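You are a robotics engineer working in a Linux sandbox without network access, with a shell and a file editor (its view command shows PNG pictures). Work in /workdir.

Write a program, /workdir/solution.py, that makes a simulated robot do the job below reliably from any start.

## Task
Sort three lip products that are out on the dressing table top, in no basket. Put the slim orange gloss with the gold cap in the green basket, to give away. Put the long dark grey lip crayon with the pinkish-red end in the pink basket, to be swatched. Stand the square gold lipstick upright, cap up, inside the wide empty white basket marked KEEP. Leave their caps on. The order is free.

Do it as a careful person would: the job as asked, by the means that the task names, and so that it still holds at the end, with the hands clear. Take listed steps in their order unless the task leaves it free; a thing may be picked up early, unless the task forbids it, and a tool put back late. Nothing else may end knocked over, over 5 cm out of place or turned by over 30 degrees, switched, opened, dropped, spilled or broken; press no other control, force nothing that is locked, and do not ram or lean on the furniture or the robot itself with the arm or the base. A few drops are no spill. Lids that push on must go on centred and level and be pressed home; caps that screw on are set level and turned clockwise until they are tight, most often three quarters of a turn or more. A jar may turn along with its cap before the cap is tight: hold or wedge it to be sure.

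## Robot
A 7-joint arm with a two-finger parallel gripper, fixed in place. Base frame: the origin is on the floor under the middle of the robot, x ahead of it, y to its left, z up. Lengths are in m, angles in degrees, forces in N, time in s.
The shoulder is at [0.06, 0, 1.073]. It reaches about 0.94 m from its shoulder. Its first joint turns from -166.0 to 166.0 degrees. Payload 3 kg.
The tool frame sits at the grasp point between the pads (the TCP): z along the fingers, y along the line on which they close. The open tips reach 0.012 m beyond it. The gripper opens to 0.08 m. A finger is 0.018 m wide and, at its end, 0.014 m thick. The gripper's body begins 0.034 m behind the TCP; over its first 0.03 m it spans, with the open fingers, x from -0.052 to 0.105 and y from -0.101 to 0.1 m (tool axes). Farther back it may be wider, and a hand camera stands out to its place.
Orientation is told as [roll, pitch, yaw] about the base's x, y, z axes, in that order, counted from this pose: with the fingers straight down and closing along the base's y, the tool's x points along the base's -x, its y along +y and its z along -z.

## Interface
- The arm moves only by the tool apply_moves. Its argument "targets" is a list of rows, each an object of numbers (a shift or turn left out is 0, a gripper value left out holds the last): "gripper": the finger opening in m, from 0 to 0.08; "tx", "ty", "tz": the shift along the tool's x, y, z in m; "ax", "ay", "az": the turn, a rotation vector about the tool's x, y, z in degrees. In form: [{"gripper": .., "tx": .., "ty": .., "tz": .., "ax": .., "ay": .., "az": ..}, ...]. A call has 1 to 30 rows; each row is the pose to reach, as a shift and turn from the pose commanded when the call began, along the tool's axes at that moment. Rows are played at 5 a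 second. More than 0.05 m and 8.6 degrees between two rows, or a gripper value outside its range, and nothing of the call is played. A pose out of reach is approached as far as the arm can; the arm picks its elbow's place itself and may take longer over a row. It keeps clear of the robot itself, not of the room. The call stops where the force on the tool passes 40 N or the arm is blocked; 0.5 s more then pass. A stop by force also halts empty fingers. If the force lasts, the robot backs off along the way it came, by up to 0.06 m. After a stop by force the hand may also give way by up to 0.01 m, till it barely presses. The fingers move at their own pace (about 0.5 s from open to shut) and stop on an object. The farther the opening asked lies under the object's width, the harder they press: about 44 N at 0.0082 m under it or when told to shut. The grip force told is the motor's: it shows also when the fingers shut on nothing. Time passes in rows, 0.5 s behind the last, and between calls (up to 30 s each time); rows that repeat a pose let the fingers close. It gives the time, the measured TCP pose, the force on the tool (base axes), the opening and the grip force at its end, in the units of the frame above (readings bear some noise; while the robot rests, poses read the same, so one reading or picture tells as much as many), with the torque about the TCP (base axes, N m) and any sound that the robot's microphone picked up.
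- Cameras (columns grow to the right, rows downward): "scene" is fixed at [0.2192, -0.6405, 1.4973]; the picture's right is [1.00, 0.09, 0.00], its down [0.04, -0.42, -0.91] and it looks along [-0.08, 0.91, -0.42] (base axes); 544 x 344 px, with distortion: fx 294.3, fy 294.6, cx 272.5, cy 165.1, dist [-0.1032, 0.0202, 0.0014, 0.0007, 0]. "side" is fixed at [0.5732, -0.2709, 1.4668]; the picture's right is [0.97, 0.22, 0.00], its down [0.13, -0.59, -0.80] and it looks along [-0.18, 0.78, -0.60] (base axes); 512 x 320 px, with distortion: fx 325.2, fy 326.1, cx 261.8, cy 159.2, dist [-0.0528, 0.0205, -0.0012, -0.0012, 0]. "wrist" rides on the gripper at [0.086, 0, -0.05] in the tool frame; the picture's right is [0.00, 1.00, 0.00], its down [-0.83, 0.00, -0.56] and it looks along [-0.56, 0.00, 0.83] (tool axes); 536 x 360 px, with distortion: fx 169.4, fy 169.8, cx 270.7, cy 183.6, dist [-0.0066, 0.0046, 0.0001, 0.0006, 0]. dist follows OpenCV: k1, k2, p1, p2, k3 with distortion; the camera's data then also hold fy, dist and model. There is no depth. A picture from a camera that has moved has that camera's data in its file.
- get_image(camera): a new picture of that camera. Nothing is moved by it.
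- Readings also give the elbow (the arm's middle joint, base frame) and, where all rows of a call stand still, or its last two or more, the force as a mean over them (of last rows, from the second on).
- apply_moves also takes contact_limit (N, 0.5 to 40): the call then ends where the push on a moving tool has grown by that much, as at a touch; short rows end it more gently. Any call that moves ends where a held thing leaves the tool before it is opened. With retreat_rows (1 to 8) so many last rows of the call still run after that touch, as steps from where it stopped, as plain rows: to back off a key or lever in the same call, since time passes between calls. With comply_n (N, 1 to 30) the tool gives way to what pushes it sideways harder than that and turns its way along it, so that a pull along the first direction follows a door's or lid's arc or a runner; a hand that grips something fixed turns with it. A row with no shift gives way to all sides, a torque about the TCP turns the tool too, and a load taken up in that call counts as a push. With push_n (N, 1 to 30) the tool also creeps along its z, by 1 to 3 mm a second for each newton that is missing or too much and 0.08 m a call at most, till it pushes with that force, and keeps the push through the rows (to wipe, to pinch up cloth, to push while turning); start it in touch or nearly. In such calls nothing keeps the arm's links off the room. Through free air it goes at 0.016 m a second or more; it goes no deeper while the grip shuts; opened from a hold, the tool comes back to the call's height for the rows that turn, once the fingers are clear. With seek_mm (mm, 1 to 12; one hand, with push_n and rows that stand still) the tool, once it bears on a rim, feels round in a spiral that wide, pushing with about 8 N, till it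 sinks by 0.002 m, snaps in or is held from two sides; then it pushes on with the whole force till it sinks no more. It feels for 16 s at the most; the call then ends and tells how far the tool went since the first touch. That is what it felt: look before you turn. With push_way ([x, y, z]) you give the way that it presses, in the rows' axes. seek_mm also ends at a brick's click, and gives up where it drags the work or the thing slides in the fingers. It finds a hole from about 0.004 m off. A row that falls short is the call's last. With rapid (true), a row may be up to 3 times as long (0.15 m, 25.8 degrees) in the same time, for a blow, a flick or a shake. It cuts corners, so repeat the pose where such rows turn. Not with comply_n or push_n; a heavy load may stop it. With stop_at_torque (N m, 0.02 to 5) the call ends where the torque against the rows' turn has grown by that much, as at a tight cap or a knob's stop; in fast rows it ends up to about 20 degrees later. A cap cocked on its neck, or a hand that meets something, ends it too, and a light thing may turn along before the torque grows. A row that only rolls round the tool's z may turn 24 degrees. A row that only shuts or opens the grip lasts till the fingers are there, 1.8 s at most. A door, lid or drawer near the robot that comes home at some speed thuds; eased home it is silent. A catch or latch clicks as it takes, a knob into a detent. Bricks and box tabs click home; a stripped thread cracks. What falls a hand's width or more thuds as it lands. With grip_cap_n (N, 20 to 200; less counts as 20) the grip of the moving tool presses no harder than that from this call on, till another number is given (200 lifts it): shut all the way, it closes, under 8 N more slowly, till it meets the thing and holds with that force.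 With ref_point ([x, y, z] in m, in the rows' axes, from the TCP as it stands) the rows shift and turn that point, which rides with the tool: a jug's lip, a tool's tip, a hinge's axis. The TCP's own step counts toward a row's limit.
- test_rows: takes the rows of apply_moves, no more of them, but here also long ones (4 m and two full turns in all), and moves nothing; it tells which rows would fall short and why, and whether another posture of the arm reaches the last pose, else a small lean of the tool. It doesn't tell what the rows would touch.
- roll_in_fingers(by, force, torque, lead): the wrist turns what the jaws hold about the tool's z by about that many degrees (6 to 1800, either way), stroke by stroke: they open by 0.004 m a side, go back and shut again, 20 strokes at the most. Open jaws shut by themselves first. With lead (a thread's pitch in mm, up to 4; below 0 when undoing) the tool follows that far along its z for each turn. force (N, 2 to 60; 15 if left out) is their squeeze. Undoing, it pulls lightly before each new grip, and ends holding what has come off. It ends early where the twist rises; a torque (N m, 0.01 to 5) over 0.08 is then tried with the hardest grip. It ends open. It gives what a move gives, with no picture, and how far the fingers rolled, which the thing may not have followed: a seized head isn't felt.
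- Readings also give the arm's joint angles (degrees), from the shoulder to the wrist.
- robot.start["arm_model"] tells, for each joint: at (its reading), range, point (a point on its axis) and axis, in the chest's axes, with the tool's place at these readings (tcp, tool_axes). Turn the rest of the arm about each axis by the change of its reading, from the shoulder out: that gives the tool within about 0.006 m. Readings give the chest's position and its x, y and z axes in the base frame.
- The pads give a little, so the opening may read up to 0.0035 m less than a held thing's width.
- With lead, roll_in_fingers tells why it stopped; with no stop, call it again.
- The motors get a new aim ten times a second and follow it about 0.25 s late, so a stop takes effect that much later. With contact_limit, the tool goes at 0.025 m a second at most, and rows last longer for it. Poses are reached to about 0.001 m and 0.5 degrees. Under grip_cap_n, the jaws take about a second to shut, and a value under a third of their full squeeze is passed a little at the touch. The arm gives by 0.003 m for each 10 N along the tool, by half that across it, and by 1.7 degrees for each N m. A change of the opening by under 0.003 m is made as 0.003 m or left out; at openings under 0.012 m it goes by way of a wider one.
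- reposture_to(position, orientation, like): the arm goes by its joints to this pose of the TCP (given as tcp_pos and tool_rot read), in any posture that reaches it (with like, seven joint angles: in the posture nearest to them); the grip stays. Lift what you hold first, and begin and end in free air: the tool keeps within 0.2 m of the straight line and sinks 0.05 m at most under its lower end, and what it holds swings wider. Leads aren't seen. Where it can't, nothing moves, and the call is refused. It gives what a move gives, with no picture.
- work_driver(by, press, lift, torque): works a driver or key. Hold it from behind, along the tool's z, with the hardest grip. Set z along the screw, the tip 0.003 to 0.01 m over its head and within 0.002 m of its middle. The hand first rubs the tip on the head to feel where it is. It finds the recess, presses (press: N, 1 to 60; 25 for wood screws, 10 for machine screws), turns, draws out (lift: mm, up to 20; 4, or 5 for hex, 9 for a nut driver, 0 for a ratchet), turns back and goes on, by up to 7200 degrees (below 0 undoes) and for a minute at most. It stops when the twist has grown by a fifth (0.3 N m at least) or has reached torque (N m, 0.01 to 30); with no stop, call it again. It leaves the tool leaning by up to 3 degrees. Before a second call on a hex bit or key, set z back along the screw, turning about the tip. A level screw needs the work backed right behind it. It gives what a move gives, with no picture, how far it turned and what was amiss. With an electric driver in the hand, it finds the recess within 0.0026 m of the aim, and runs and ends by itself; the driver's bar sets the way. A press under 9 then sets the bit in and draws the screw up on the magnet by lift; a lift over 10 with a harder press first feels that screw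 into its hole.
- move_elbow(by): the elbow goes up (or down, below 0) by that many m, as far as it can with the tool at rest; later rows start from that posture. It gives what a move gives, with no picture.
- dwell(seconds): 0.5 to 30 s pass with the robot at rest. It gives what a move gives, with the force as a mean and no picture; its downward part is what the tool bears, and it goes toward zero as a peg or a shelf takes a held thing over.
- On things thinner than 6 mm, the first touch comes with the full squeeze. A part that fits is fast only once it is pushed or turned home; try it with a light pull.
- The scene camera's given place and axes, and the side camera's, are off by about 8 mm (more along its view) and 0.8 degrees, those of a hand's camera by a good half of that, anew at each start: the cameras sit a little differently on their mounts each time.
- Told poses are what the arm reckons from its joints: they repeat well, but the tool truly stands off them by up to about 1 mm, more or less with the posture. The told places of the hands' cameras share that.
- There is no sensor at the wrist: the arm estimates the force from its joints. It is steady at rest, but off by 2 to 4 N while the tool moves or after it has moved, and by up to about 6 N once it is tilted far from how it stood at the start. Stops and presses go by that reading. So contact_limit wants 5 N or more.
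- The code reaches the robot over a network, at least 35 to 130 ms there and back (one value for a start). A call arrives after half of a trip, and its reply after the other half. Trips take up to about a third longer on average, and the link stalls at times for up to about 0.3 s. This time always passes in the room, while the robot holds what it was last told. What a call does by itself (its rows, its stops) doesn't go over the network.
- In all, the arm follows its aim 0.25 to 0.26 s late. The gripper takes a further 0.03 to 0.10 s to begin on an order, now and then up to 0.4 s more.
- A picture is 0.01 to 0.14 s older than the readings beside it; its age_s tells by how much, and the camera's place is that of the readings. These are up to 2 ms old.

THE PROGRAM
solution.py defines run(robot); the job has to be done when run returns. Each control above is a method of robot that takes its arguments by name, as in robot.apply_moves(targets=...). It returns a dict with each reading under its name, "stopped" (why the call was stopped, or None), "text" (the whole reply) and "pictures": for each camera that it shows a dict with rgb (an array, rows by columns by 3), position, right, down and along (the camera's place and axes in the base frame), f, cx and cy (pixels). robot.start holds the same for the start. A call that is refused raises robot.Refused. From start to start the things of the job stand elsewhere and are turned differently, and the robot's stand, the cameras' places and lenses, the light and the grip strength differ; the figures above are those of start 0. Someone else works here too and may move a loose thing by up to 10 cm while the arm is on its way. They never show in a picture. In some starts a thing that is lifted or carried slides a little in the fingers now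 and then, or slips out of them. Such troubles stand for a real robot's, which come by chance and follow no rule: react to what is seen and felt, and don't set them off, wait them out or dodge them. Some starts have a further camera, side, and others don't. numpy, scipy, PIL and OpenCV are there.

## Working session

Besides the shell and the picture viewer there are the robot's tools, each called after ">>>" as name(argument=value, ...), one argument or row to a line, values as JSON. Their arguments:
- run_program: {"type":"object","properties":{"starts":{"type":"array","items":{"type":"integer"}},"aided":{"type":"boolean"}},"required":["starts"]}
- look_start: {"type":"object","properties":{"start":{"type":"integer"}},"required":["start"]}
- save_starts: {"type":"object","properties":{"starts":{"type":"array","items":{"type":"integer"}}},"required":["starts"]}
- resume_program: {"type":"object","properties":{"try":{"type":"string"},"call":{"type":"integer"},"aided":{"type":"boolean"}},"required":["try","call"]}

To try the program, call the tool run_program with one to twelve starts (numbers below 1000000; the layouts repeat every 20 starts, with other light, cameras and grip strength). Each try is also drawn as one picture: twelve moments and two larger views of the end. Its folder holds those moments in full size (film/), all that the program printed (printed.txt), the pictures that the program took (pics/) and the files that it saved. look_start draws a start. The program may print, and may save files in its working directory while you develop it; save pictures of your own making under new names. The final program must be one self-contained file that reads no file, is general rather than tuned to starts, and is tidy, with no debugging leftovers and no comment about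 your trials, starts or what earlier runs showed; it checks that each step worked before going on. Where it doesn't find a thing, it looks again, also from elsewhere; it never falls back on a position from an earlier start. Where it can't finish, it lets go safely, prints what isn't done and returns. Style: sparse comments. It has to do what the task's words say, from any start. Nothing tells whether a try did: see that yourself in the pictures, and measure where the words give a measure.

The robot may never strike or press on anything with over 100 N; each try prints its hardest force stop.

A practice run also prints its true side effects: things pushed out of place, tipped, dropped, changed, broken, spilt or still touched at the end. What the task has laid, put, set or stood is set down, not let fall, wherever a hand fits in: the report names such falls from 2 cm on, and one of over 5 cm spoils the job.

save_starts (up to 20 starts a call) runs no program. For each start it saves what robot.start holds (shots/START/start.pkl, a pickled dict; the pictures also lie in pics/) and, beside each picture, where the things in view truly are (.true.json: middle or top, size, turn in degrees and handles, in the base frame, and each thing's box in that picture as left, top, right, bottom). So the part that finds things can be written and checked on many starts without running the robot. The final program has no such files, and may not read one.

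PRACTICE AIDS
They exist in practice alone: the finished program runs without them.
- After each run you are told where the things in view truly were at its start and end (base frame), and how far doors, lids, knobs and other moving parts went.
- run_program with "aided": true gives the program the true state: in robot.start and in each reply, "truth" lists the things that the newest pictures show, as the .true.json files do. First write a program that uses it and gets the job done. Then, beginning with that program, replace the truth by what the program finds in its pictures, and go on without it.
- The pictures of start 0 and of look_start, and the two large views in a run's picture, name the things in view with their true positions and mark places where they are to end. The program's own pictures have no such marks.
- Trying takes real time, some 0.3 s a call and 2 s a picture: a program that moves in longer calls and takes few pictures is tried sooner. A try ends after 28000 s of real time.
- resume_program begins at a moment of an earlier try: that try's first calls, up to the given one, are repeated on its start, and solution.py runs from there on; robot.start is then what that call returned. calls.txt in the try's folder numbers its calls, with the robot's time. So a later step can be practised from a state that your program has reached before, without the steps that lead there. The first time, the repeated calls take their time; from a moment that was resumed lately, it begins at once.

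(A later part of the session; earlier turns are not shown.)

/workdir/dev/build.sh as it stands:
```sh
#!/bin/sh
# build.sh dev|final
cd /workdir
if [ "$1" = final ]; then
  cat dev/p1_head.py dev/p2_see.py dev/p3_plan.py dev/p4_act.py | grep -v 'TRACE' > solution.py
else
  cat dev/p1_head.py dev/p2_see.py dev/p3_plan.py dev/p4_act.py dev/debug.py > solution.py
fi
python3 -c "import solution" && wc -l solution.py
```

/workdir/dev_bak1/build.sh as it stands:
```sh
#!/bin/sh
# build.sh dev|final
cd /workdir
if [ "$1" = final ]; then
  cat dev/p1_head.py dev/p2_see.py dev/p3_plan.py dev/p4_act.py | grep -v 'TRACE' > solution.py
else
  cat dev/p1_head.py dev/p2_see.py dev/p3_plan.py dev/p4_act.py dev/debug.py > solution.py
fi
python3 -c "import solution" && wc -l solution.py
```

>>> run_program(
  starts=[100,101,102,103,104,105,106,107,108,109],
  aided=false,
)

```text
start 100: the program ran to its end; ended at 322 s after 148 calls; force stops 0; side effects: none; picture: runs/020_start100/film.png
truly, at the start (base frame, m): lip gloss middle [0.259, 0.653, 0.757], turned -47.0 degrees; give away basket top [0.696, 0.327, 0.752], turned 19.0 degrees; lip crayon middle [0.346, 0.6, 0.757], turned -45.0 degrees; to swatch basket top [-0.018, 0.881, 0.752], turned 120.0 degrees; square lipstick middle [0.389, 0.502, 0.765], turned -45.0 degrees; keep basket top [0.529, 0.67, 0.752], turned -45.0 degrees; give away basket middle [0.696, 0.327, 0.778], turned 19.0 degrees; square lipstick cap middle [0.389, 0.502, 0.809], turned -45.0 degrees; lip mask pot lid middle [0.565, 0.268, 0.618], turned -45.0 degrees; lip mask pot lid middle [0.615, 0.219, 0.618], turned -45.0 degrees
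truly, at the end (base frame, m): lip gloss middle [0.682, 0.321, 0.76], turned -70.0 degrees; give away basket top [0.696, 0.326, 0.752], turned 19.0 degrees; lip crayon middle [0.003, 0.841, 0.76], turned 30.0 degrees; to swatch basket top [-0.019, 0.881, 0.752], turned 119.0 degrees; square lipstick middle [0.522, 0.701, 0.768], turned 104.0 degrees; keep basket top [0.529, 0.671, 0.752], turned -45.0 degrees; give away basket middle [0.696, 0.326, 0.778], turned 19.0 degrees; lip gloss wand cap middle [0.701, 0.328, 0.76], turned -70.0 degrees; square lipstick cap middle [0.522, 0.701, 0.811], turned 104.0 degrees; keep basket middle [0.529, 0.671, 0.778], turned -45.0 degrees
truly, parts that move: cooler door turns from 0 (shut) to 115 (open) degrees: 0 at the start, 0 to 0 on the way, 0 at the end; right unit top drawer slides from 0 (shut) to 400 (open) mm: 0 at the start, 0 to 0 on the way, 0 at the end; parcel scale tare button slides from 0 (shut) to 2 (open) mm: -0 at the start, -0 to -0 on the way, -0 at the end; lipstick carton flap turns from 0 (shut) to 170 (open) degrees: -0 at the start, -0 to -0 on the way, -0 at the end; lipstick carton flap turns from 0 (shut) to 170 (open) degrees: -0 at the start, -0 to -0 on the way, -0 at the end; lipstick twist barrel turns from 0 (shut) to 360 (open) degrees: -0 at the start, -0 to -0 on the way, -0 at the end; lipstick twist barrel turns from 0 (shut) to 360 (open) degrees: -0 at the start, -0 to -0 on the way, -0 at the end; make-up remover spray trigger turns from 0 (shut) to 20 (open) degrees: -0 at the start, -0 to -0 on the way, -0 at the end
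The square gold lipstick: as it is held, it can't be set down in its basket.
The square gold lipstick: as it is held, it can't be set down in its basket.

start 101: the program ran to its end; ended at 206 s after 96 calls; force stops 0; side effects: none; picture: runs/020_start101/film.png
truly, at the start (base frame, m): lip gloss middle [0.295, 0.689, 0.757], turned -47.0 degrees; give away basket top [0.635, 0.413, 0.752], turned -141.0 degrees; lip crayon middle [0.381, 0.636, 0.757], turned -45.0 degrees; to swatch basket top [0.167, 0.774, 0.752], turned -147.0 degrees; square lipstick middle [0.424, 0.537, 0.765], turned -45.0 degrees; keep basket top [0.564, 0.706, 0.752], turned -45.0 degrees; square lipstick cap middle [0.424, 0.537, 0.809], turned -45.0 degrees
truly, at the end (base frame, m): lip gloss middle [0.624, 0.407, 0.76], turned -50.0 degrees; give away basket top [0.634, 0.414, 0.752], turned -141.0 degrees; lip crayon middle [0.139, 0.777, 0.76], turned -62.0 degrees; to swatch basket top [0.166, 0.774, 0.752], turned -147.0 degrees; square lipstick middle [0.553, 0.657, 0.768], turned -120.0 degrees; keep basket top [0.565, 0.706, 0.752], turned -45.0 degrees; give away basket middle [0.634, 0.414, 0.778], turned -141.0 degrees; lip gloss wand cap middle [0.64, 0.42, 0.76], turned -50.0 degrees; square lipstick cap middle [0.553, 0.657, 0.811], turned -120.0 degrees
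truly, parts that move: lipstick carton flap turns from 0 (shut) to 170 (open) degrees: -0 at the start, -0 to -0 on the way, -0 at the end; lipstick carton flap turns from 0 (shut) to 170 (open) degrees: -0 at the start, -0 to -0 on the way, -0 at the end; parcel scale tare button slides from 0 (shut) to 2 (open) mm: -0 at the start, -0 to -0 on the way, -0 at the end; cooler door turns from 0 (shut) to 115 (open) degrees: 0 at the start, 0 to 0 on the way, 0 at the end; right unit top drawer slides from 0 (shut) to 400 (open) mm: 0 at the start, 0 to 0 on the way, 0 at the end; make-up remover spray trigger turns from 0 (shut) to 20 (open) degrees: -0 at the start, -0 to -0 on the way, -0 at the end; lipstick carton flap turns from 0 (shut) to 170 (open) degrees: -0 at the start, -0 to -0 on the way, -0 at the end; right unit second drawer slides from 0 (shut) to 400 (open) mm: 0 at the start, 0 to 0 on the way, 0 at the end

start 102: the program ran to its end; ended at 207 s after 95 calls; force stops 0; side effects: none; picture: runs/020_start102/film.png
truly, at the start (base frame, m): lip gloss middle [0.365, 0.618, 0.757], turned -47.0 degrees; give away basket top [0.645, 0.246, 0.752], turned 138.0 degrees; lip crayon middle [0.452, 0.565, 0.757], turned -45.0 degrees; to swatch basket top [0.168, 0.759, 0.752], turned -31.0 degrees; square lipstick middle [0.495, 0.467, 0.765], turned -45.0 degrees; keep basket top [0.635, 0.635, 0.752], turned -45.0 degrees; square lipstick cap middle [0.495, 0.467, 0.809], turned -45.0 degrees
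truly, at the end (base frame, m): lip gloss middle [0.648, 0.239, 0.76], turned 47.0 degrees; give away basket top [0.644, 0.245, 0.752], turned 138.0 degrees; lip crayon middle [0.192, 0.746, 0.76], turned 57.0 degrees; to swatch basket top [0.168, 0.759, 0.752], turned -31.0 degrees; square lipstick middle [0.605, 0.606, 0.768], turned -104.0 degrees; keep basket top [0.635, 0.635, 0.752], turned -45.0 degrees; lip gloss wand cap middle [0.633, 0.253, 0.76], turned 47.0 degrees; give away basket middle [0.644, 0.245, 0.778], turned 138.0 degrees; square lipstick cap middle [0.605, 0.606, 0.811], turned -104.0 degrees
truly, parts that move: lipstick carton flap turns from 0 (shut) to 170 (open) degrees: -0 at the start, -0 to -0 on the way, -0 at the end; lipstick carton flap turns from 0 (shut) to 170 (open) degrees: -0 at the start, -0 to -0 on the way, -0 at the end; parcel scale tare button slides from 0 (shut) to 2 (open) mm: -0 at the start, -0 to -0 on the way, -0 at the end; cooler door turns from 0 (shut) to 115 (open) degrees: 0 at the start, 0 to 0 on the way, 0 at the end; right unit top drawer slides from 0 (shut) to 400 (open) mm: 0 at the start, 0 to 0 on the way, 0 at the end; make-up remover spray trigger turns from 0 (shut) to 20 (open) degrees: -0 at the start, -0 to -0 on the way, -0 at the end; lipstick carton flap turns from 0 (shut) to 170 (open) degrees: -0 at the start, -0 to -0 on the way, -0 at the end; lipstick twist barrel turns from 0 (shut) to 360 (open) degrees: -0 at the start, -0 to -0 on the way, -0 at the end

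start 103: the program ran to its end; ended at 208 s after 95 calls; force stops 0; side effects: none; picture: runs/020_start103/film.png
truly, at the start (base frame, m): lip gloss middle [0.259, 0.653, 0.757], turned -47.0 degrees; give away basket top [0.74, 0.371, 0.752], turned -49.0 degrees; lip crayon middle [0.346, 0.6, 0.757], turned -45.0 degrees; to swatch basket top [0.092, 0.774, 0.752], turned 2.0 degrees; square lipstick middle [0.389, 0.502, 0.765], turned -45.0 degrees; keep basket top [0.529, 0.67, 0.752], turned -45.0 degrees
truly, at the end (base frame, m): lip gloss middle [0.735, 0.374, 0.76], turned 41.0 degrees; give away basket top [0.739, 0.371, 0.752], turned -49.0 degrees; lip crayon middle [0.068, 0.773, 0.76], turned 90.0 degrees; to swatch basket top [0.092, 0.773, 0.752], turned 2.0 degrees; square lipstick middle [0.532, 0.637, 0.768], turned -105.0 degrees; keep basket top [0.529, 0.671, 0.752], turned -45.0 degrees; square lipstick cap middle [0.532, 0.637, 0.811], turned -105.0 degrees; lip gloss wand cap middle [0.722, 0.389, 0.76], turned 41.0 degrees; give away basket middle [0.739, 0.371, 0.778], turned -49.0 degrees; keep basket middle [0.529, 0.671, 0.778], turned -45.0 degrees
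truly, parts that move: lipstick carton flap turns from 0 (shut) to 170 (open) degrees: -0 at the start, -0 to -0 on the way, -0 at the end; lipstick carton flap turns from 0 (shut) to 170 (open) degrees: -0 at the start, -0 to -0 on the way, -0 at the end; parcel scale tare button slides from 0 (shut) to 2 (open) mm: -0 at the start, -0 to -0 on the way, -0 at the end; cooler door turns from 0 (shut) to 115 (open) degrees: 0 at the start, 0 to 0 on the way, 0 at the end; right unit top drawer slides from 0 (shut) to 400 (open) mm: 0 at the start, 0 to 0 on the way, 0 at the end; make-up remover spray trigger turns from 0 (shut) to 20 (open) degrees: -0 at the start, -0 to -0 on the way, -0 at the end; lipstick carton flap turns from 0 (shut) to 170 (open) degrees: -0 at the start, -0 to -0 on the way, -0 at the end; lipstick twist barrel turns from 0 (shut) to 360 (open) degrees: -0 at the start, -0 to -0 on the way, -0 at the end

start 104: the program ran to its end; ended at 248 s after 120 calls; force stops 0; side effects: none; picture: runs/020_start104/film.png
truly, at the start (base frame, m): lip gloss middle [0.295, 0.618, 0.757], turned -47.0 degrees; give away basket top [0.722, 0.353, 0.752], turned 49.0 degrees; lip crayon middle [0.381, 0.565, 0.757], turned -45.0 degrees; to swatch basket top [0.034, 0.734, 0.752], turned 132.0 degrees; square lipstick middle [0.424, 0.467, 0.765], turned -45.0 degrees; keep basket top [0.564, 0.635, 0.752], turned -45.0 degrees; square lipstick cap middle [0.424, 0.467, 0.809], turned -45.0 degrees; lip gloss wand cap middle [0.31, 0.632, 0.757], turned -47.0 degrees; lip crayon cap middle [0.408, 0.592, 0.757], turned -45.0 degrees
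truly, at the end (base frame, m): lip gloss middle [0.71, 0.337, 0.76], turned -42.0 degrees; give away basket top [0.722, 0.353, 0.752], turned 49.0 degrees; lip crayon middle [0.044, 0.72, 0.76], turned 42.0 degrees; to swatch basket top [0.034, 0.734, 0.752], turned 132.0 degrees; square lipstick middle [0.55, 0.62, 0.768], turned -105.0 degrees; keep basket top [0.564, 0.635, 0.752], turned -45.0 degrees; square lipstick cap middle [0.55, 0.62, 0.811], turned -105.0 degrees; give away basket middle [0.722, 0.353, 0.778], turned 49.0 degrees; keep basket middle [0.564, 0.635, 0.778], turned -45.0 degrees; lip gloss wand cap middle [0.723, 0.351, 0.76], turned -42.0 degrees
truly, parts that move: lipstick carton flap turns from 0 (shut) to 170 (open) degrees: -0 at the start, -0 to -0 on the way, -0 at the end; lipstick carton flap turns from 0 (shut) to 170 (open) degrees: -0 at the start, -0 to -0 on the way, -0 at the end; parcel scale tare button slides from 0 (shut) to 2 (open) mm: -0 at the start, -0 to -0 on the way, -0 at the end; cooler door turns from 0 (shut) to 115 (open) degrees: 0 at the start, 0 to 0 on the way, 0 at the end; right unit top drawer slides from 0 (shut) to 400 (open) mm: 0 at the start, 0 to 0 on the way, 0 at the end; make-up remover spray trigger turns from 0 (shut) to 20 (open) degrees: -0 at the start, -0 to -0 on the way, -0 at the end; lipstick carton flap turns from 0 (shut) to 170 (open) degrees: -0 at the start, -0 to -0 on the way, -0 at the end; lipstick twist barrel turns from 0 (shut) to 360 (open) degrees: -0 at the start, -0 to -0 on the way, -0 at the end
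The dark grey lip crayon: stopped in row 4: the held thing left the tool; the commanded pose is now the measured one.

start 105: the program ran to its end; ended at 206 s after 95 calls; force stops 0; side effects: none; picture: runs/020_start105/film.png
truly, at the start (base frame, m): lip gloss middle [0.259, 0.653, 0.757], turned -47.0 degrees; give away basket top [0.638, 0.326, 0.752], turned -178.0 degrees; lip crayon middle [0.345, 0.6, 0.757], turned -45.0 degrees; to swatch basket top [0.077, 0.742, 0.752], turned 130.0 degrees; square lipstick middle [0.389, 0.502, 0.765], turned -45.0 degrees; keep basket top [0.529, 0.671, 0.752], turned -45.0 degrees; square lipstick cap middle [0.389, 0.502, 0.809], turned -45.0 degrees; lip crayon cap middle [0.373, 0.628, 0.757], turned -45.0 degrees; lip gloss wand cap middle [0.274, 0.667, 0.757], turned -47.0 degrees; give away basket middle [0.638, 0.326, 0.778], turned -178.0 degrees
truly, at the end (base frame, m): lip gloss middle [0.624, 0.325, 0.76], turned -88.0 degrees; give away basket top [0.638, 0.326, 0.752], turned -178.0 degrees; lip crayon middle [0.095, 0.721, 0.76], turned 41.0 degrees; to swatch basket top [0.076, 0.742, 0.752], turned 130.0 degrees; square lipstick middle [0.514, 0.656, 0.768], turned -105.0 degrees; keep basket top [0.529, 0.671, 0.752], turned -45.0 degrees; give away basket middle [0.638, 0.326, 0.778], turned -178.0 degrees; lip gloss wand cap middle [0.644, 0.326, 0.76], turned -88.0 degrees; square lipstick cap middle [0.514, 0.656, 0.811], turned -105.0 degrees; keep basket middle [0.529, 0.671, 0.778], turned -45.0 degrees
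truly, parts that move: lipstick carton flap turns from 0 (shut) to 170 (open) degrees: -0 at the start, -0 to -0 on the way, -0 at the end; lipstick carton flap turns from 0 (shut) to 170 (open) degrees: -0 at the start, -0 to -0 on the way, -0 at the end; parcel scale tare button slides from 0 (shut) to 2 (open) mm: -0 at the start, -0 to -0 on the way, -0 at the end; cooler door turns from 0 (shut) to 115 (open) degrees: 0 at the start, 0 to 0 on the way, 0 at the end; right unit top drawer slides from 0 (shut) to 400 (open) mm: 0 at the start, 0 to 0 on the way, 0 at the end; make-up remover spray trigger turns from 0 (shut) to 20 (open) degrees: -0 at the start, -0 to -0 on the way, -0 at the end; lipstick carton flap turns from 0 (shut) to 170 (open) degrees: -0 at the start, -0 to -0 on the way, -0 at the end; lipstick twist barrel turns from 0 (shut) to 360 (open) degrees: -0 at the start, -0 to -0 on the way, -0 at the end

start 106: the program ran to its end; ended at 211 s after 95 calls; force stops 0; side effects: none; picture: runs/020_start106/film.png
truly, at the start (base frame, m): lip gloss middle [0.259, 0.583, 0.757], turned -47.0 degrees; give away basket top [0.661, 0.268, 0.752], turned 18.0 degrees; lip crayon middle [0.345, 0.53, 0.757], turned -45.0 degrees; to swatch basket top [0.092, 0.677, 0.752], turned 119.0 degrees; square lipstick middle [0.389, 0.431, 0.765], turned -45.0 degrees; keep basket top [0.529, 0.6, 0.752], turned -45.0 degrees; square lipstick cap middle [0.389, 0.431, 0.809], turned -45.0 degrees; lip gloss wand cap middle [0.274, 0.596, 0.757], turned -47.0 degrees; lip crayon cap middle [0.373, 0.557, 0.757], turned -45.0 degrees; to swatch basket middle [0.092, 0.677, 0.778], turned 119.0 degrees; round liquid lipstick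 middle [0.28, 0.774, 0.758], turned -94.0 degrees; keep basket middle [0.529, 0.6, 0.778], turned -45.0 degrees; round liquid lipstick wand cap middle [0.302, 0.772, 0.758], turned -94.0 degrees
truly, at the end (base frame, m): lip gloss middle [0.647, 0.264, 0.76], turned -73.0 degrees; give away basket top [0.661, 0.268, 0.752], turned 18.0 degrees; lip crayon middle [0.107, 0.653, 0.76], turned 29.0 degrees; to swatch basket top [0.093, 0.677, 0.752], turned 119.0 degrees; square lipstick middle [0.531, 0.597, 0.768], turned -45.0 degrees; keep basket top [0.529, 0.6, 0.752], turned -45.0 degrees; square lipstick cap middle [0.531, 0.597, 0.811], turned -45.0 degrees; give away basket middle [0.661, 0.268, 0.778], turned 18.0 degrees; keep basket middle [0.529, 0.6, 0.778], turned -45.0 degrees; lip gloss wand cap middle [0.666, 0.27, 0.76], turned -73.0 degrees
truly, parts that move: lipstick carton flap turns from 0 (shut) to 170 (open) degrees: -0 at the start, -0 to -0 on the way, -0 at the end; lipstick carton flap turns from 0 (shut) to 170 (open) degrees: -0 at the start, -0 to -0 on the way, -0 at the end; parcel scale tare button slides from 0 (shut) to 2 (open) mm: -0 at the start, -0 to -0 on the way, -0 at the end; cooler door turns from 0 (shut) to 115 (open) degrees: 0 at the start, 0 to 0 on the way, 0 at the end; make-up remover spray trigger turns from 0 (shut) to 20 (open) degrees: -0 at the start, -0 to -0 on the way, -0 at the end; lipstick carton flap turns from 0 (shut) to 170 (open) degrees: -0 at the start, -0 to -0 on the way, -0 at the end; lipstick twist barrel turns from 0 (shut) to 360 (open) degrees: -0 at the start, -0 to -0 on the way, -0 at the end; lipstick twist barrel turns from 0 (shut) to 360 (open) degrees: -0 at the start, -0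 to -0 on the way, -0 at the end

start 107: the program ran to its end; ended at 214 s after 96 calls; force stops 0; side effects: none; picture: runs/020_start107/film.png
truly, at the start (base frame, m): lip gloss middle [0.259, 0.583, 0.757], turned -47.0 degrees; lip crayon middle [0.346, 0.529, 0.757], turned -45.0 degrees; to swatch basket top [0.059, 0.727, 0.752], turned 25.0 degrees; square lipstick middle [0.389, 0.431, 0.765], turned -45.0 degrees; keep basket top [0.529, 0.6, 0.752], turned -45.0 degrees; to swatch basket middle [0.059, 0.727, 0.778], turned 25.0 degrees
truly, at the end (base frame, m): lip gloss middle [0.613, 0.262, 0.76], turned -83.0 degrees; give away basket top [0.625, 0.264, 0.752], turned 8.0 degrees; lip crayon middle [0.043, 0.719, 0.76], turned 114.0 degrees; to swatch basket top [0.059, 0.727, 0.752], turned 25.0 degrees; square lipstick middle [0.528, 0.599, 0.768], turned -44.0 degrees; keep basket top [0.529, 0.6, 0.752], turned -45.0 degrees; give away basket middle [0.625, 0.264, 0.778], turned 8.0 degrees; square lipstick cap middle [0.528, 0.599, 0.811], turned -44.0 degrees; lip gloss wand cap middle [0.633, 0.264, 0.76], turned -83.0 degrees; keep basket middle [0.529, 0.6, 0.778], turned -45.0 degrees
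truly, parts that move: lipstick carton flap turns from 0 (shut) to 170 (open) degrees: -0 at the start, -0 to -0 on the way, -0 at the end; lipstick carton flap turns from 0 (shut) to 170 (open) degrees: -0 at the start, -0 to -0 on the way, -0 at the end; parcel scale tare button slides from 0 (shut) to 2 (open) mm: -0 at the start, -0 to -0 on the way, -0 at the end; cooler door turns from 0 (shut) to 115 (open) degrees: 0 at the start, 0 to 0 on the way, 0 at the end; right unit top drawer slides from 0 (shut) to 400 (open) mm: 0 at the start, 0 to 0 on the way, 0 at the end; make-up remover spray trigger turns from 0 (shut) to 20 (open) degrees: -0 at the start, -0 to -0 on the way, -0 at the end; lipstick carton flap turns from 0 (shut) to 170 (open) degrees: -0 at the start, -0 to -0 on the way, -0 at the end; lipstick twist barrel turns from 0 (shut) to 360 (open) degrees: -0 at the start, -0 to -0 on the way, -0 at the end

start 108: the program ran to its end; ended at 255 s after 121 calls; force stops 0; side effects: none; picture: runs/020_start108/film.png
truly, at the start (base frame, m): lip gloss middle [0.33, 0.654, 0.757], turned -47.0 degrees; give away basket top [0.643, 0.333, 0.752], turned -39.0 degrees; lip crayon middle [0.416, 0.6, 0.757], turned -45.0 degrees; to swatch basket top [0.13, 0.829, 0.752], turned 112.0 degrees; square lipstick middle [0.459, 0.502, 0.765], turned -45.0 degrees; keep basket top [0.599, 0.671, 0.752], turned -45.0 degrees; square lipstick cap middle [0.459, 0.502, 0.809], turned -45.0 degrees
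truly, at the end (base frame, m): lip gloss middle [0.665, 0.313, 0.76], turned 51.0 degrees; give away basket top [0.642, 0.333, 0.752], turned -39.0 degrees; lip crayon middle [0.144, 0.791, 0.76], turned 21.0 degrees; to swatch basket top [0.13, 0.829, 0.752], turned 112.0 degrees; square lipstick middle [0.57, 0.641, 0.768], turned -120.0 degrees; keep basket top [0.6, 0.671, 0.752], turned -45.0 degrees; give away basket middle [0.642, 0.333, 0.778], turned -39.0 degrees; lip gloss wand cap middle [0.649, 0.326, 0.76], turned 51.0 degrees; square lipstick cap middle [0.57, 0.641, 0.811], turned -120.0 degrees
truly, parts that move: lipstick carton flap turns from 0 (shut) to 170 (open) degrees: -0 at the start, -0 to -0 on the way, -0 at the end; lipstick carton flap turns from 0 (shut) to 170 (open) degrees: -0 at the start, -0 to -0 on the way, -0 at the end; lipstick carton flap turns from 0 (shut) to 170 (open) degrees: -0 at the start, -0 to -0 on the way, -0 at the end; parcel scale tare button slides from 0 (shut) to 2 (open) mm: -0 at the start, -0 to -0 on the way, -0 at the end; cooler door turns from 0 (shut) to 115 (open) degrees: 0 at the start, 0 to 0 on the way, 0 at the end; right unit top drawer slides from 0 (shut) to 400 (open) mm: 0 at the start, 0 to 0 on the way, 0 at the end; make-up remover spray trigger turns from 0 (shut) to 20 (open) degrees: -0 at the start, -0 to -0 on the way, -0 at the end; lipstick twist barrel turns from 0 (shut) to 360 (open) degrees: -0 at the start, -0 to -0 on the way, -0 at the end
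The dark grey lip crayon: stopped in row 4: the held thing left the tool; the commanded pose is now the measured one.

start 109: the program ran to its end; ended at 211 s after 95 calls; force stops 0; side effects: none; picture: runs/020_start109/film.png
truly, at the start (base frame, m): lip gloss middle [0.365, 0.618, 0.757], turned -47.0 degrees; give away basket top [0.747, 0.22, 0.752], turned 65.0 degrees; lip crayon middle [0.452, 0.565, 0.757], turned -45.0 degrees; to swatch basket top [0.149, 0.767, 0.752], turned -1.0 degrees; square lipstick middle [0.495, 0.467, 0.765], turned -45.0 degrees; keep basket top [0.674, 0.523, 0.752], turned 113.0 degrees; square lipstick cap middle [0.495, 0.467, 0.809], turned -45.0 degrees; lip crayon cap middle [0.479, 0.592, 0.757], turned -45.0 degrees; lip gloss wand cap middle [0.38, 0.632, 0.757], turned -47.0 degrees; keep basket middle [0.674, 0.523, 0.778], turned 113.0 degrees
truly, at the end (base frame, m): lip gloss middle [0.74, 0.204, 0.76], turned -25.0 degrees; give away basket top [0.747, 0.22, 0.752], turned 65.0 degrees; lip crayon middle [0.124, 0.766, 0.76], turned 89.0 degrees; to swatch basket top [0.149, 0.767, 0.752], turned -1.0 degrees; square lipstick middle [0.656, 0.514, 0.768], turned -112.0 degrees; keep basket top [0.674, 0.523, 0.752], turned 113.0 degrees; square lipstick cap middle [0.656, 0.514, 0.811], turned -112.0 degrees; keep basket middle [0.674, 0.523, 0.778], turned 113.0 degrees
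truly, parts that move: lipstick carton flap turns from 0 (shut) to 170 (open) degrees: -0 at the start, -0 to -0 on the way, -0 at the end; lipstick twist barrel turns from 0 (shut) to 360 (open) degrees: -0 at the start, -0 to -0 on the way, -0 at the end; lipstick twist barrel turns from 0 (shut) to 360 (open) degrees: -0 at the start, -0 to -0 on the way, -0 at the end; lipstick twist barrel turns from 0 (shut) to 360 (open) degrees: -0 at the start, -0 to -0 on the way, -0 at the end; lipstick carton flap turns from 0 (shut) to 170 (open) degrees: -0 at the start, -0 to -0 on the way, -0 at the end; lipstick twist barrel turns from 0 (shut) to 360 (open) degrees: -0 at the start, -0 to -0 on the way, -0 at the end; lipstick carton flap turns from 0 (shut) to 170 (open) degrees: -0 at the start, -0 to -0 on the way, -0 at the end; parcel scale tare button slides from 0 (shut) to 2 (open) mm: -0 at the start, -0 to -0 on the way, -0 at the end
```

View /workdir/runs/020_start100/film.png

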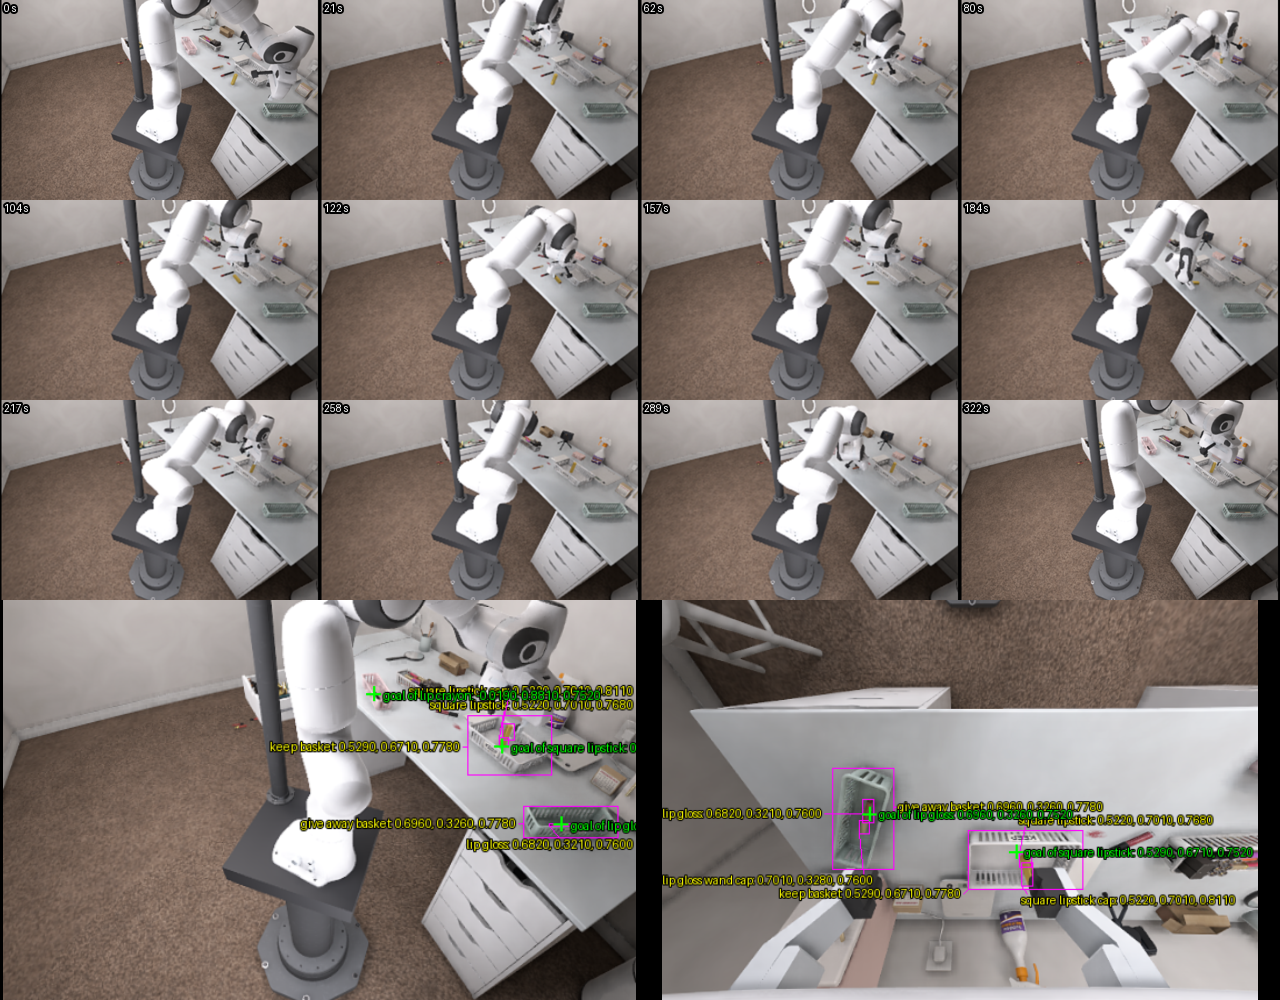

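```bash
cd /workdir && ls runs/020_start100 runs/020_start100/pics | head -80; cut -c1-200 runs/020_start100/calls.txt | head -90
```

```text
runs/020_start100:
calls.txt
film
film.png
pics
printed.txt
solution.py

runs/020_start100/pics:
000_scene.json
000_scene.png
000_side.json
000_side.png
000_wrist.json
000_wrist.png
004_wrist.json
004_wrist.png
008_wrist.json
008_wrist.png
011_wrist.json
011_wrist.png
015_wrist.json
015_wrist.png
019_wrist.json
019_wrist.png
022_wrist.json
022_wrist.png
027_wrist.json
027_wrist.png
038_wrist.json
038_wrist.png
043_wrist.json
043_wrist.png
055_wrist.json
055_wrist.png
058_wrist.json
058_wrist.png
063_wrist.json
063_wrist.png
082_wrist.json
082_wrist.png
085_wrist.json
085_wrist.png
091_wrist.json
091_wrist.png
103_wrist.json
103_wrist.png
114_wrist.json
114_wrist.png
118_wrist.json
118_wrist.png
122_wrist.json
122_wrist.png
133_wrist.json
133_wrist.png
143_wrist.json
143_wrist.png
146_wrist.json
146_wrist.png
151_wrist.json
151_wrist.png
161_wrist.json
161_wrist.png
171_wrist.json
171_wrist.png
174_wrist.json
174_wrist.png
1 0.8 s apply_moves
2 2.7 s apply_moves
3 3.8 s dwell
4 3.8 s get_image
5 6.4 s apply_moves
6 7.5 s dwell
7 7.5 s get_image
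8 10.3 s apply_moves
9 11.3 s dwell
10 11.4 s get_image
11 15.2 s apply_moves
12 16.2 s dwell
13 16.3 s get_image
14 19.8 s apply_moves
15 20.8 s dwell
16 20.9 s get_image
17 23.6 s apply_moves
18 24.6 s dwell
19 24.7 s get_image
20 56.5 s apply_moves
21 59.6 s apply_moves
22 60.7 s dwell
23 60.7 s get_image
24 61.9 s apply_moves
25 64.2 s apply_moves
26 67.4 s apply_moves
27 69.2 s apply_moves
28 70.6 s apply_moves
29 73.0 s apply_moves
30 74.1 s dwell
31 74.2 s get_image
32 75.9 s apply_moves
33 80.0 s apply_moves
34 81.1 s dwell
35 81.1 s get_image
36 87.0 s apply_moves
37 90.9 s apply_moves
38 96.1 s apply_moves
39 97.0 s apply_moves
40 98.4 s apply_moves
41 99.5 s apply_moves
42 104.1 s apply_moves
43 105.1 s dwell
44 105.2 s get_image
45 108.0 s apply_moves
46 109.0 s dwell
47 109.1 s get_image
48 112.2 s apply_moves
49 115.6 s apply_moves
50 116.7 s dwell
51 116.7 s get_image
52 118.1 s apply_moves
53 121.9 s apply_moves
54 126.5 s apply_moves
55 128.0 s apply_moves
56 137.8 s apply_moves
57 140.5 s apply_moves
58 144.8 s apply_moves
59 148.8 s apply_moves
60 150.2 s apply_moves
61 151.2 s apply_moves
62 152.5 s apply_moves
63 153.7 s apply_moves
64 157.2 s apply_moves
65 158.3 s dwell
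66 158.3 s get_image
67 161.2 s apply_moves
68 162.2 s dwell
69 162.3 s get_image
70 165.4 s apply_moves
71 170.8 s apply_moves
72 172.9 s apply_moves
73 174.0 s dwell
74 174.0 s get_image
75 175.3 s apply_moves
76 179.6 s apply_moves
77 183.9 s apply_moves
78 185.0 s apply_moves
79 186.6 s apply_moves
80 188.0 s apply_moves
81 193.3 s apply_moves
82 194.7 s apply_moves
83 195.7 s dwell
84 195.8 s get_image
85 197.0 s apply_moves
86 201.1 s apply_moves
87 205.7 s apply_moves
88 207.2 s apply_moves
89 208.1 s apply_moves
90 209.5 s apply_moves
```

```bash
cd /workdir && python3 -c "
from PIL import Image
ks=['027','038','043','055','058','063','082','091','103']
W,H=536,360
im=Image.new('RGB',(W*3,H*3))
for i,k in enumerate(ks):
    im.paste(Image.open(f'runs/020_start100/pics/{k}_wrist.png').convert('RGB'),((i%3)*W,(i//3)*H))
im.save('/tmp/m100.png')
"; cat runs/020_start100/pics/038_wrist.json | head -50; cat runs/020_start100/printed.txt
```

```text
{"position": [0.5071, 0.5463, 0.9593], "right": [-0.9654, 0.2607, -0.0031], "down": [0.1875, 0.7029, 0.6862], "along": [0.181, 0.6619, -0.7275], "f": 169.4, "cx": 270.7, "cy": 183.6, "fy": 169.8, "dist": [-0.0066, 0.0046, 0.0001, 0.0006, 0], "model": "radial", "age_s": 0.099}The square gold lipstick: as it is held, it can't be set down in its basket.
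The square gold lipstick: as it is held, it can't be set down in its basket.
```

View /tmp/m100.png

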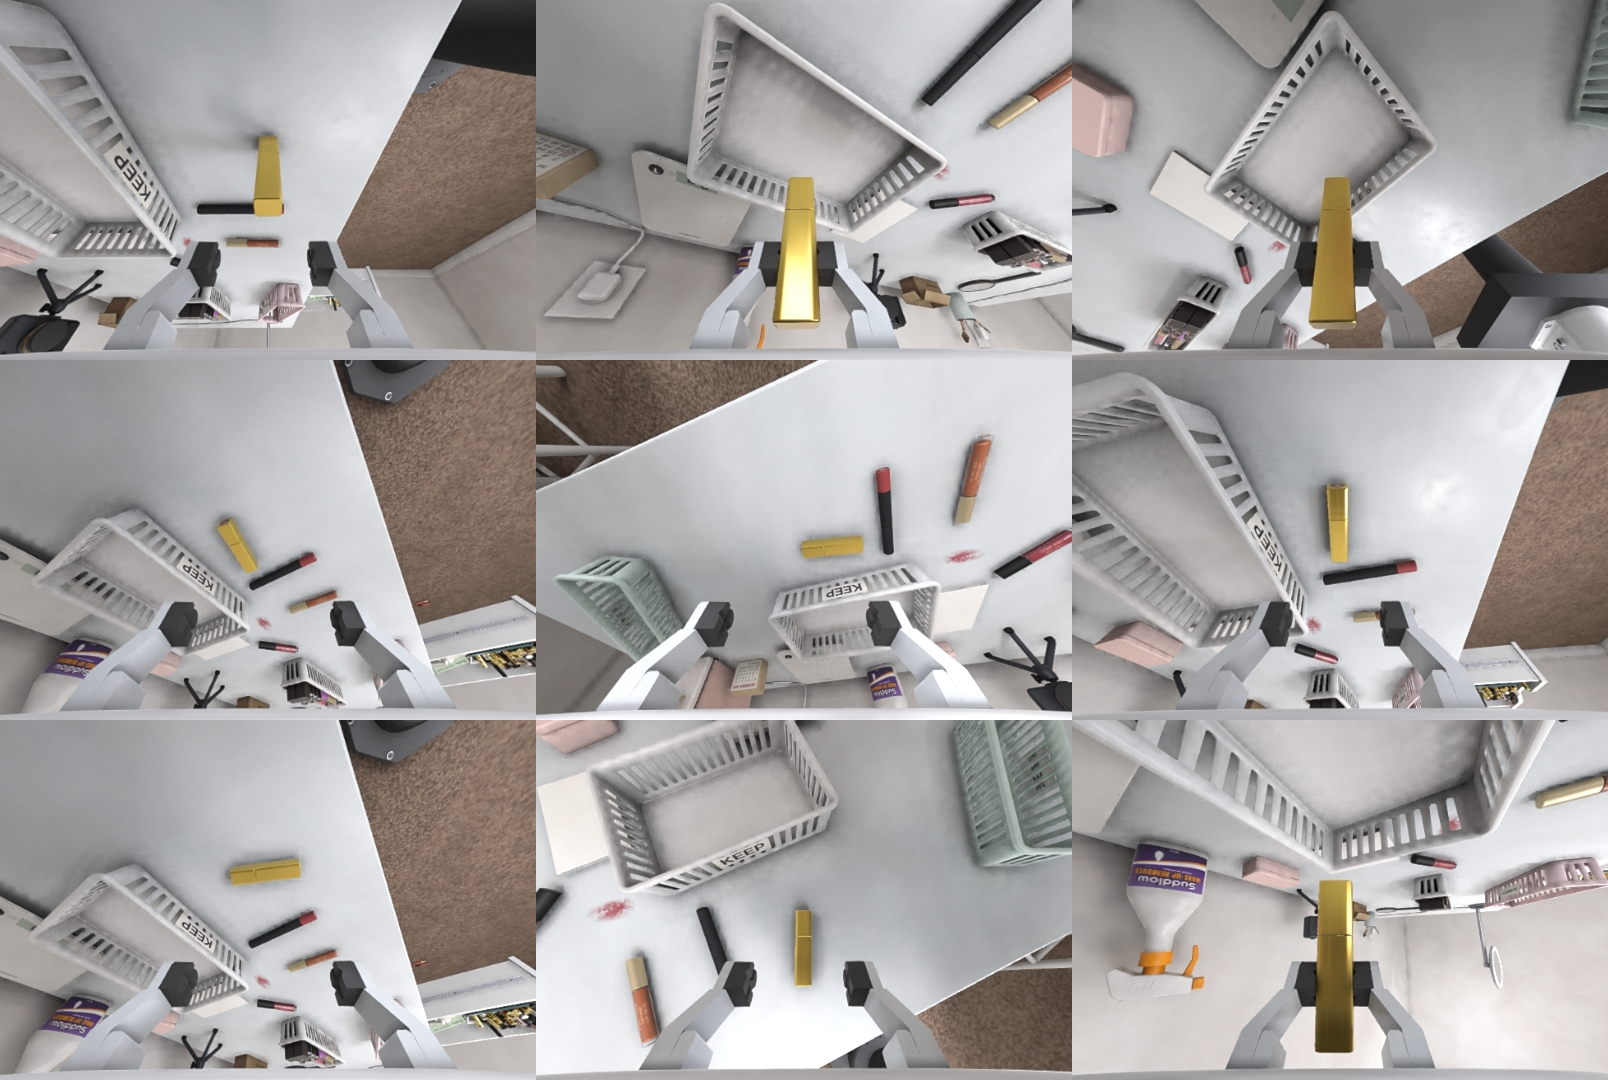

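```bash
cd /workdir && ls runs/020_start101/pics/*wrist.png | head -12; ls runs/020_start103/pics/*wrist.png | head -12; cat dev/debug.py; cat dev/theld2.py; ls runs/020_start100/film
```

```text
runs/020_start101/pics/000_wrist.png
runs/020_start101/pics/005_wrist.png
runs/020_start101/pics/008_wrist.png
runs/020_start101/pics/012_wrist.png
runs/020_start101/pics/016_wrist.png
runs/020_start101/pics/019_wrist.png
runs/020_start101/pics/023_wrist.png
runs/020_start101/pics/029_wrist.png
runs/020_start101/pics/039_wrist.png
runs/020_start101/pics/052_wrist.png
runs/020_start101/pics/055_wrist.png
runs/020_start101/pics/060_wrist.png
runs/020_start103/pics/000_wrist.png
runs/020_start103/pics/005_wrist.png
runs/020_start103/pics/008_wrist.png
runs/020_start103/pics/012_wrist.png
runs/020_start103/pics/016_wrist.png
runs/020_start103/pics/019_wrist.png
runs/020_start103/pics/023_wrist.png
runs/020_start103/pics/029_wrist.png
runs/020_start103/pics/039_wrist.png
runs/020_start103/pics/052_wrist.png
runs/020_start103/pics/055_wrist.png
runs/020_start103/pics/060_wrist.png


# ---- development wrapper
import pickle, time
class _Trace(list):
    def append(self, x):
        print('   ', *x)
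TRACE = _Trace()
_run = run
_NAMES = ('square lipstick', 'lip crayon', 'lip gloss', 'give away basket', 'to swatch basket', 'keep basket')
class _Spy:
    def __init__(s, robot):
        s.r, s.start, s.Refused, s.T, s.log, s.o, s.n = robot, robot.start, robot.Refused, {}, [], robot.start, 0
        s.truth(robot.start)
    def truth(s, o):
        for t in o.get('truth', []):
            if 'centre' in t or t['name'] not in s.T:
                old = s.T.get(t['name'])
                if t['name'] in _NAMES and old and 'centre' in old and (np.linalg.norm(np.subtract(old['centre'], t['centre'])) > 0.0015 or abs(old['yaw'] - t['yaw']) > 2):
                    print('  TRUE', t['name'], t['centre'], t['yaw'], t.get('tilt'))
                s.T[t['name']] = t
    def __getattr__(s, name):
        def call(**kw):
            o = getattr(s.r, name)(**kw); s.n += 1
            if name == 'get_image':
                s.truth(o); so = _S[0]
                s.log.append(dict(n=s.n, picture=o['pictures']['wrist'], tool=so.arm.tool, width=so.arm.width, T=dict(s.T), item=so.item and so.item.name, held=so.held, baskets={k: v.copy() for k, v in so.baskets.items()}, level=so.level))
                print(s.n, 'picture', len(s.log) - 1)
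            elif name != 'test_rows':
                s.o = o
                if name != 'dwell':
                    print(s.n, name[:5], len(kw.get('targets', [])), kw.get('contact_limit', ''), 't=%.1f' % o['time_s'], o['tcp_pos'], o['tool_rot'], 'F', o['contact_force'], 'w', o['gripper_width'], (o['stopped'] or '')[:70], 'SHORT' if 'short' in o['text'] or 'out of reach' in o['text'] else '')
            return o
        return call
_S = []
_init = Sorter.__init__
def _spy_init(self, robot):
    _init(self, robot); _S.append(self)
Sorter.__init__ = _spy_init
def _wrap(name):
    f = getattr(Sorter, name)
    def g(self, *a):
        print('>>', name, *[getattr(x, 'name', '') for x in a])
        return f(self, *a)
    setattr(Sorter, name, g)
for _n in ('survey', 'take', 'deliver', 'relocate', 'recover', 'let_go', 'put_back', 'nudge'):
    _wrap(_n)
_lvl = Sorter.set_level
def _set_level(self, level):
    print('    level %.4f' % level); _lvl(self, level)
Sorter.set_level = _set_level
def run(robot):
    np.set_printoptions(precision=4, suppress=True, linewidth=200)
    spy = _Spy(robot); _S.clear(); t0 = time.process_time()
    import io, contextlib, traceback
    out = io.StringIO()
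    try:
        with contextlib.redirect_stdout(out):
            _run(spy)
    except Exception:
        out.write('CRASH ' + traceback.format_exc())
    finally:
        open('trace.txt', 'w').write(out.getvalue())
        pickle.dump(dict(log=spy.log, calibration=_S[0].calibration), open('log.pkl', 'wb'))
    text = out.getvalue()
    print('\n'.join(l for l in text.splitlines() if l.startswith(('The ', 'Not done'))) or 'no setbacks', text[text.index('CRASH'):] if 'CRASH' in text else '', 'cpu %.0f' % (time.process_time() - t0))
import sys, time; sys.path.insert(0,'dev')
from inhand import *
import os
def cases():
    if os.path.exists('/tmp/held.pkl'): return pickle.load(open('/tmp/held.pkl','rb'))
    out = []
    for f in sorted(glob.glob('runs/01[4-9]*/log.pkl')):
        D = pickle.load(open(f, 'rb')); seen = set()
        for k, o in enumerate(D['log']):
            if o['item'] and o['T'] and (o['item'], o['held'].tobytes()) not in seen:
                seen.add((o['item'], o['held'].tobytes()))
                c, ax = true_pose(o['T'], o['item']); R = o['tool'][:3, :3]
                c = R.T @ (c - o['tool'][:3, 3]); ax = R.T @ ax
                out.append((f.split('/')[1], k, o, D['calibration'], squared(pose(c, np.c_[ax, ax, ax]))))
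    pickle.dump(out, open('/tmp/held.pkl','wb')); return out
def d(p, h):
    a = np.degrees(np.arctan2(-p[2, 0], p[0, 0]) - np.arctan2(-h[2, 0], h[0, 0]))
    return np.array([(p[0, 3]-h[0, 3])*1e3, (p[2, 3]-h[2, 3])*1e3, (a + 180) % 360 - 180]).round()
if __name__ == '__main__':
  for name, k, o, cal, true in cases():
    it = ITEM[o['item']]; h = o['held']
    if it.upright and len(sys.argv) < 2: continue
    v = View(o['picture'], o['tool'], o['width']).develop(*cal, {})
    new = fit_held(it, h, v); t = TRACE[-1]
    print(name[1:3], name[-2:], k, o['item'].split()[-1][:2], 'x%4.0f a%4.0f' % (h[0, 3]*1e3, np.degrees(np.arctan2(-h[2, 0], h[0, 0]))), 'true', d(true, h), 'fit', (t[3] * [1e3, 1, 1e3]).round(), 'out', d(new, h), t[1], t[2], t[4], t[5])
00_0s.png
01_21s.png
02_62s.png
03_80s.png
04_104s.png
05_122s.png
06_157s.png
07_184s.png
08_217s.png
09_258s.png
10_289s.png
11_322s.png
```

```bash
cd /workdir && cp solution.py dev/final_v1.py && dev/build.sh dev
```

```text
1114 solution.py
```

>>> run_program(
  starts=[100],
  aided=true,
)

```text
start 100: the program ran to its end; ended at 275 s after 125 calls; force stops 0; side effects: none; picture: runs/021_start100/film.png
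truly, at the start (base frame, m): lip gloss middle [0.259, 0.653, 0.757], turned -47.0 degrees; give away basket top [0.696, 0.327, 0.752], turned 19.0 degrees; lip crayon middle [0.346, 0.6, 0.757], turned -45.0 degrees; to swatch basket top [-0.018, 0.881, 0.752], turned 120.0 degrees; square lipstick middle [0.389, 0.502, 0.765], turned -45.0 degrees; keep basket top [0.529, 0.67, 0.752], turned -45.0 degrees; give away basket middle [0.696, 0.327, 0.778], turned 19.0 degrees; square lipstick cap middle [0.389, 0.502, 0.809], turned -45.0 degrees; lip mask pot lid middle [0.565, 0.268, 0.618], turned -45.0 degrees; lip mask pot lid middle [0.615, 0.219, 0.618], turned -45.0 degrees
truly, at the end (base frame, m): lip gloss middle [0.68, 0.321, 0.76], turned -70.0 degrees; give away basket top [0.696, 0.327, 0.752], turned 19.0 degrees; lip crayon middle [0.003, 0.84, 0.76], turned 31.0 degrees; to swatch basket top [-0.019, 0.881, 0.752], turned 119.0 degrees; square lipstick middle [0.514, 0.653, 0.768], turned -118.0 degrees; keep basket top [0.529, 0.671, 0.752], turned -45.0 degrees; square lipstick cap middle [0.514, 0.653, 0.811], turned -118.0 degrees; give away basket middle [0.696, 0.327, 0.778], turned 19.0 degrees; lip gloss wand cap middle [0.699, 0.328, 0.76], turned -70.0 degrees; keep basket middle [0.529, 0.671, 0.778], turned -45.0 degrees
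truly, parts that move: cooler door turns from 0 (shut) to 115 (open) degrees: 0 at the start, 0 to 0 on the way, 0 at the end; right unit top drawer slides from 0 (shut) to 400 (open) mm: 0 at the start, 0 to 0 on the way, 0 at the end; parcel scale tare button slides from 0 (shut) to 2 (open) mm: -0 at the start, -0 to -0 on the way, -0 at the end; lipstick carton flap turns from 0 (shut) to 170 (open) degrees: -0 at the start, -0 to -0 on the way, -0 at the end; lipstick carton flap turns from 0 (shut) to 170 (open) degrees: -0 at the start, -0 to -0 on the way, -0 at the end; lipstick twist barrel turns from 0 (shut) to 360 (open) degrees: -0 at the start, -0 to -0 on the way, -0 at the end; make-up remover spray trigger turns from 0 (shut) to 20 (open) degrees: -0 at the start, -0 to -0 on the way, -0 at the end; lipstick carton flap turns from 0 (shut) to 170 (open) degrees: -0 at the start, -0 to -0 on the way, -0 at the end
The square gold lipstick: as it is held, it can't be set down in its basket.  cpu 73
```

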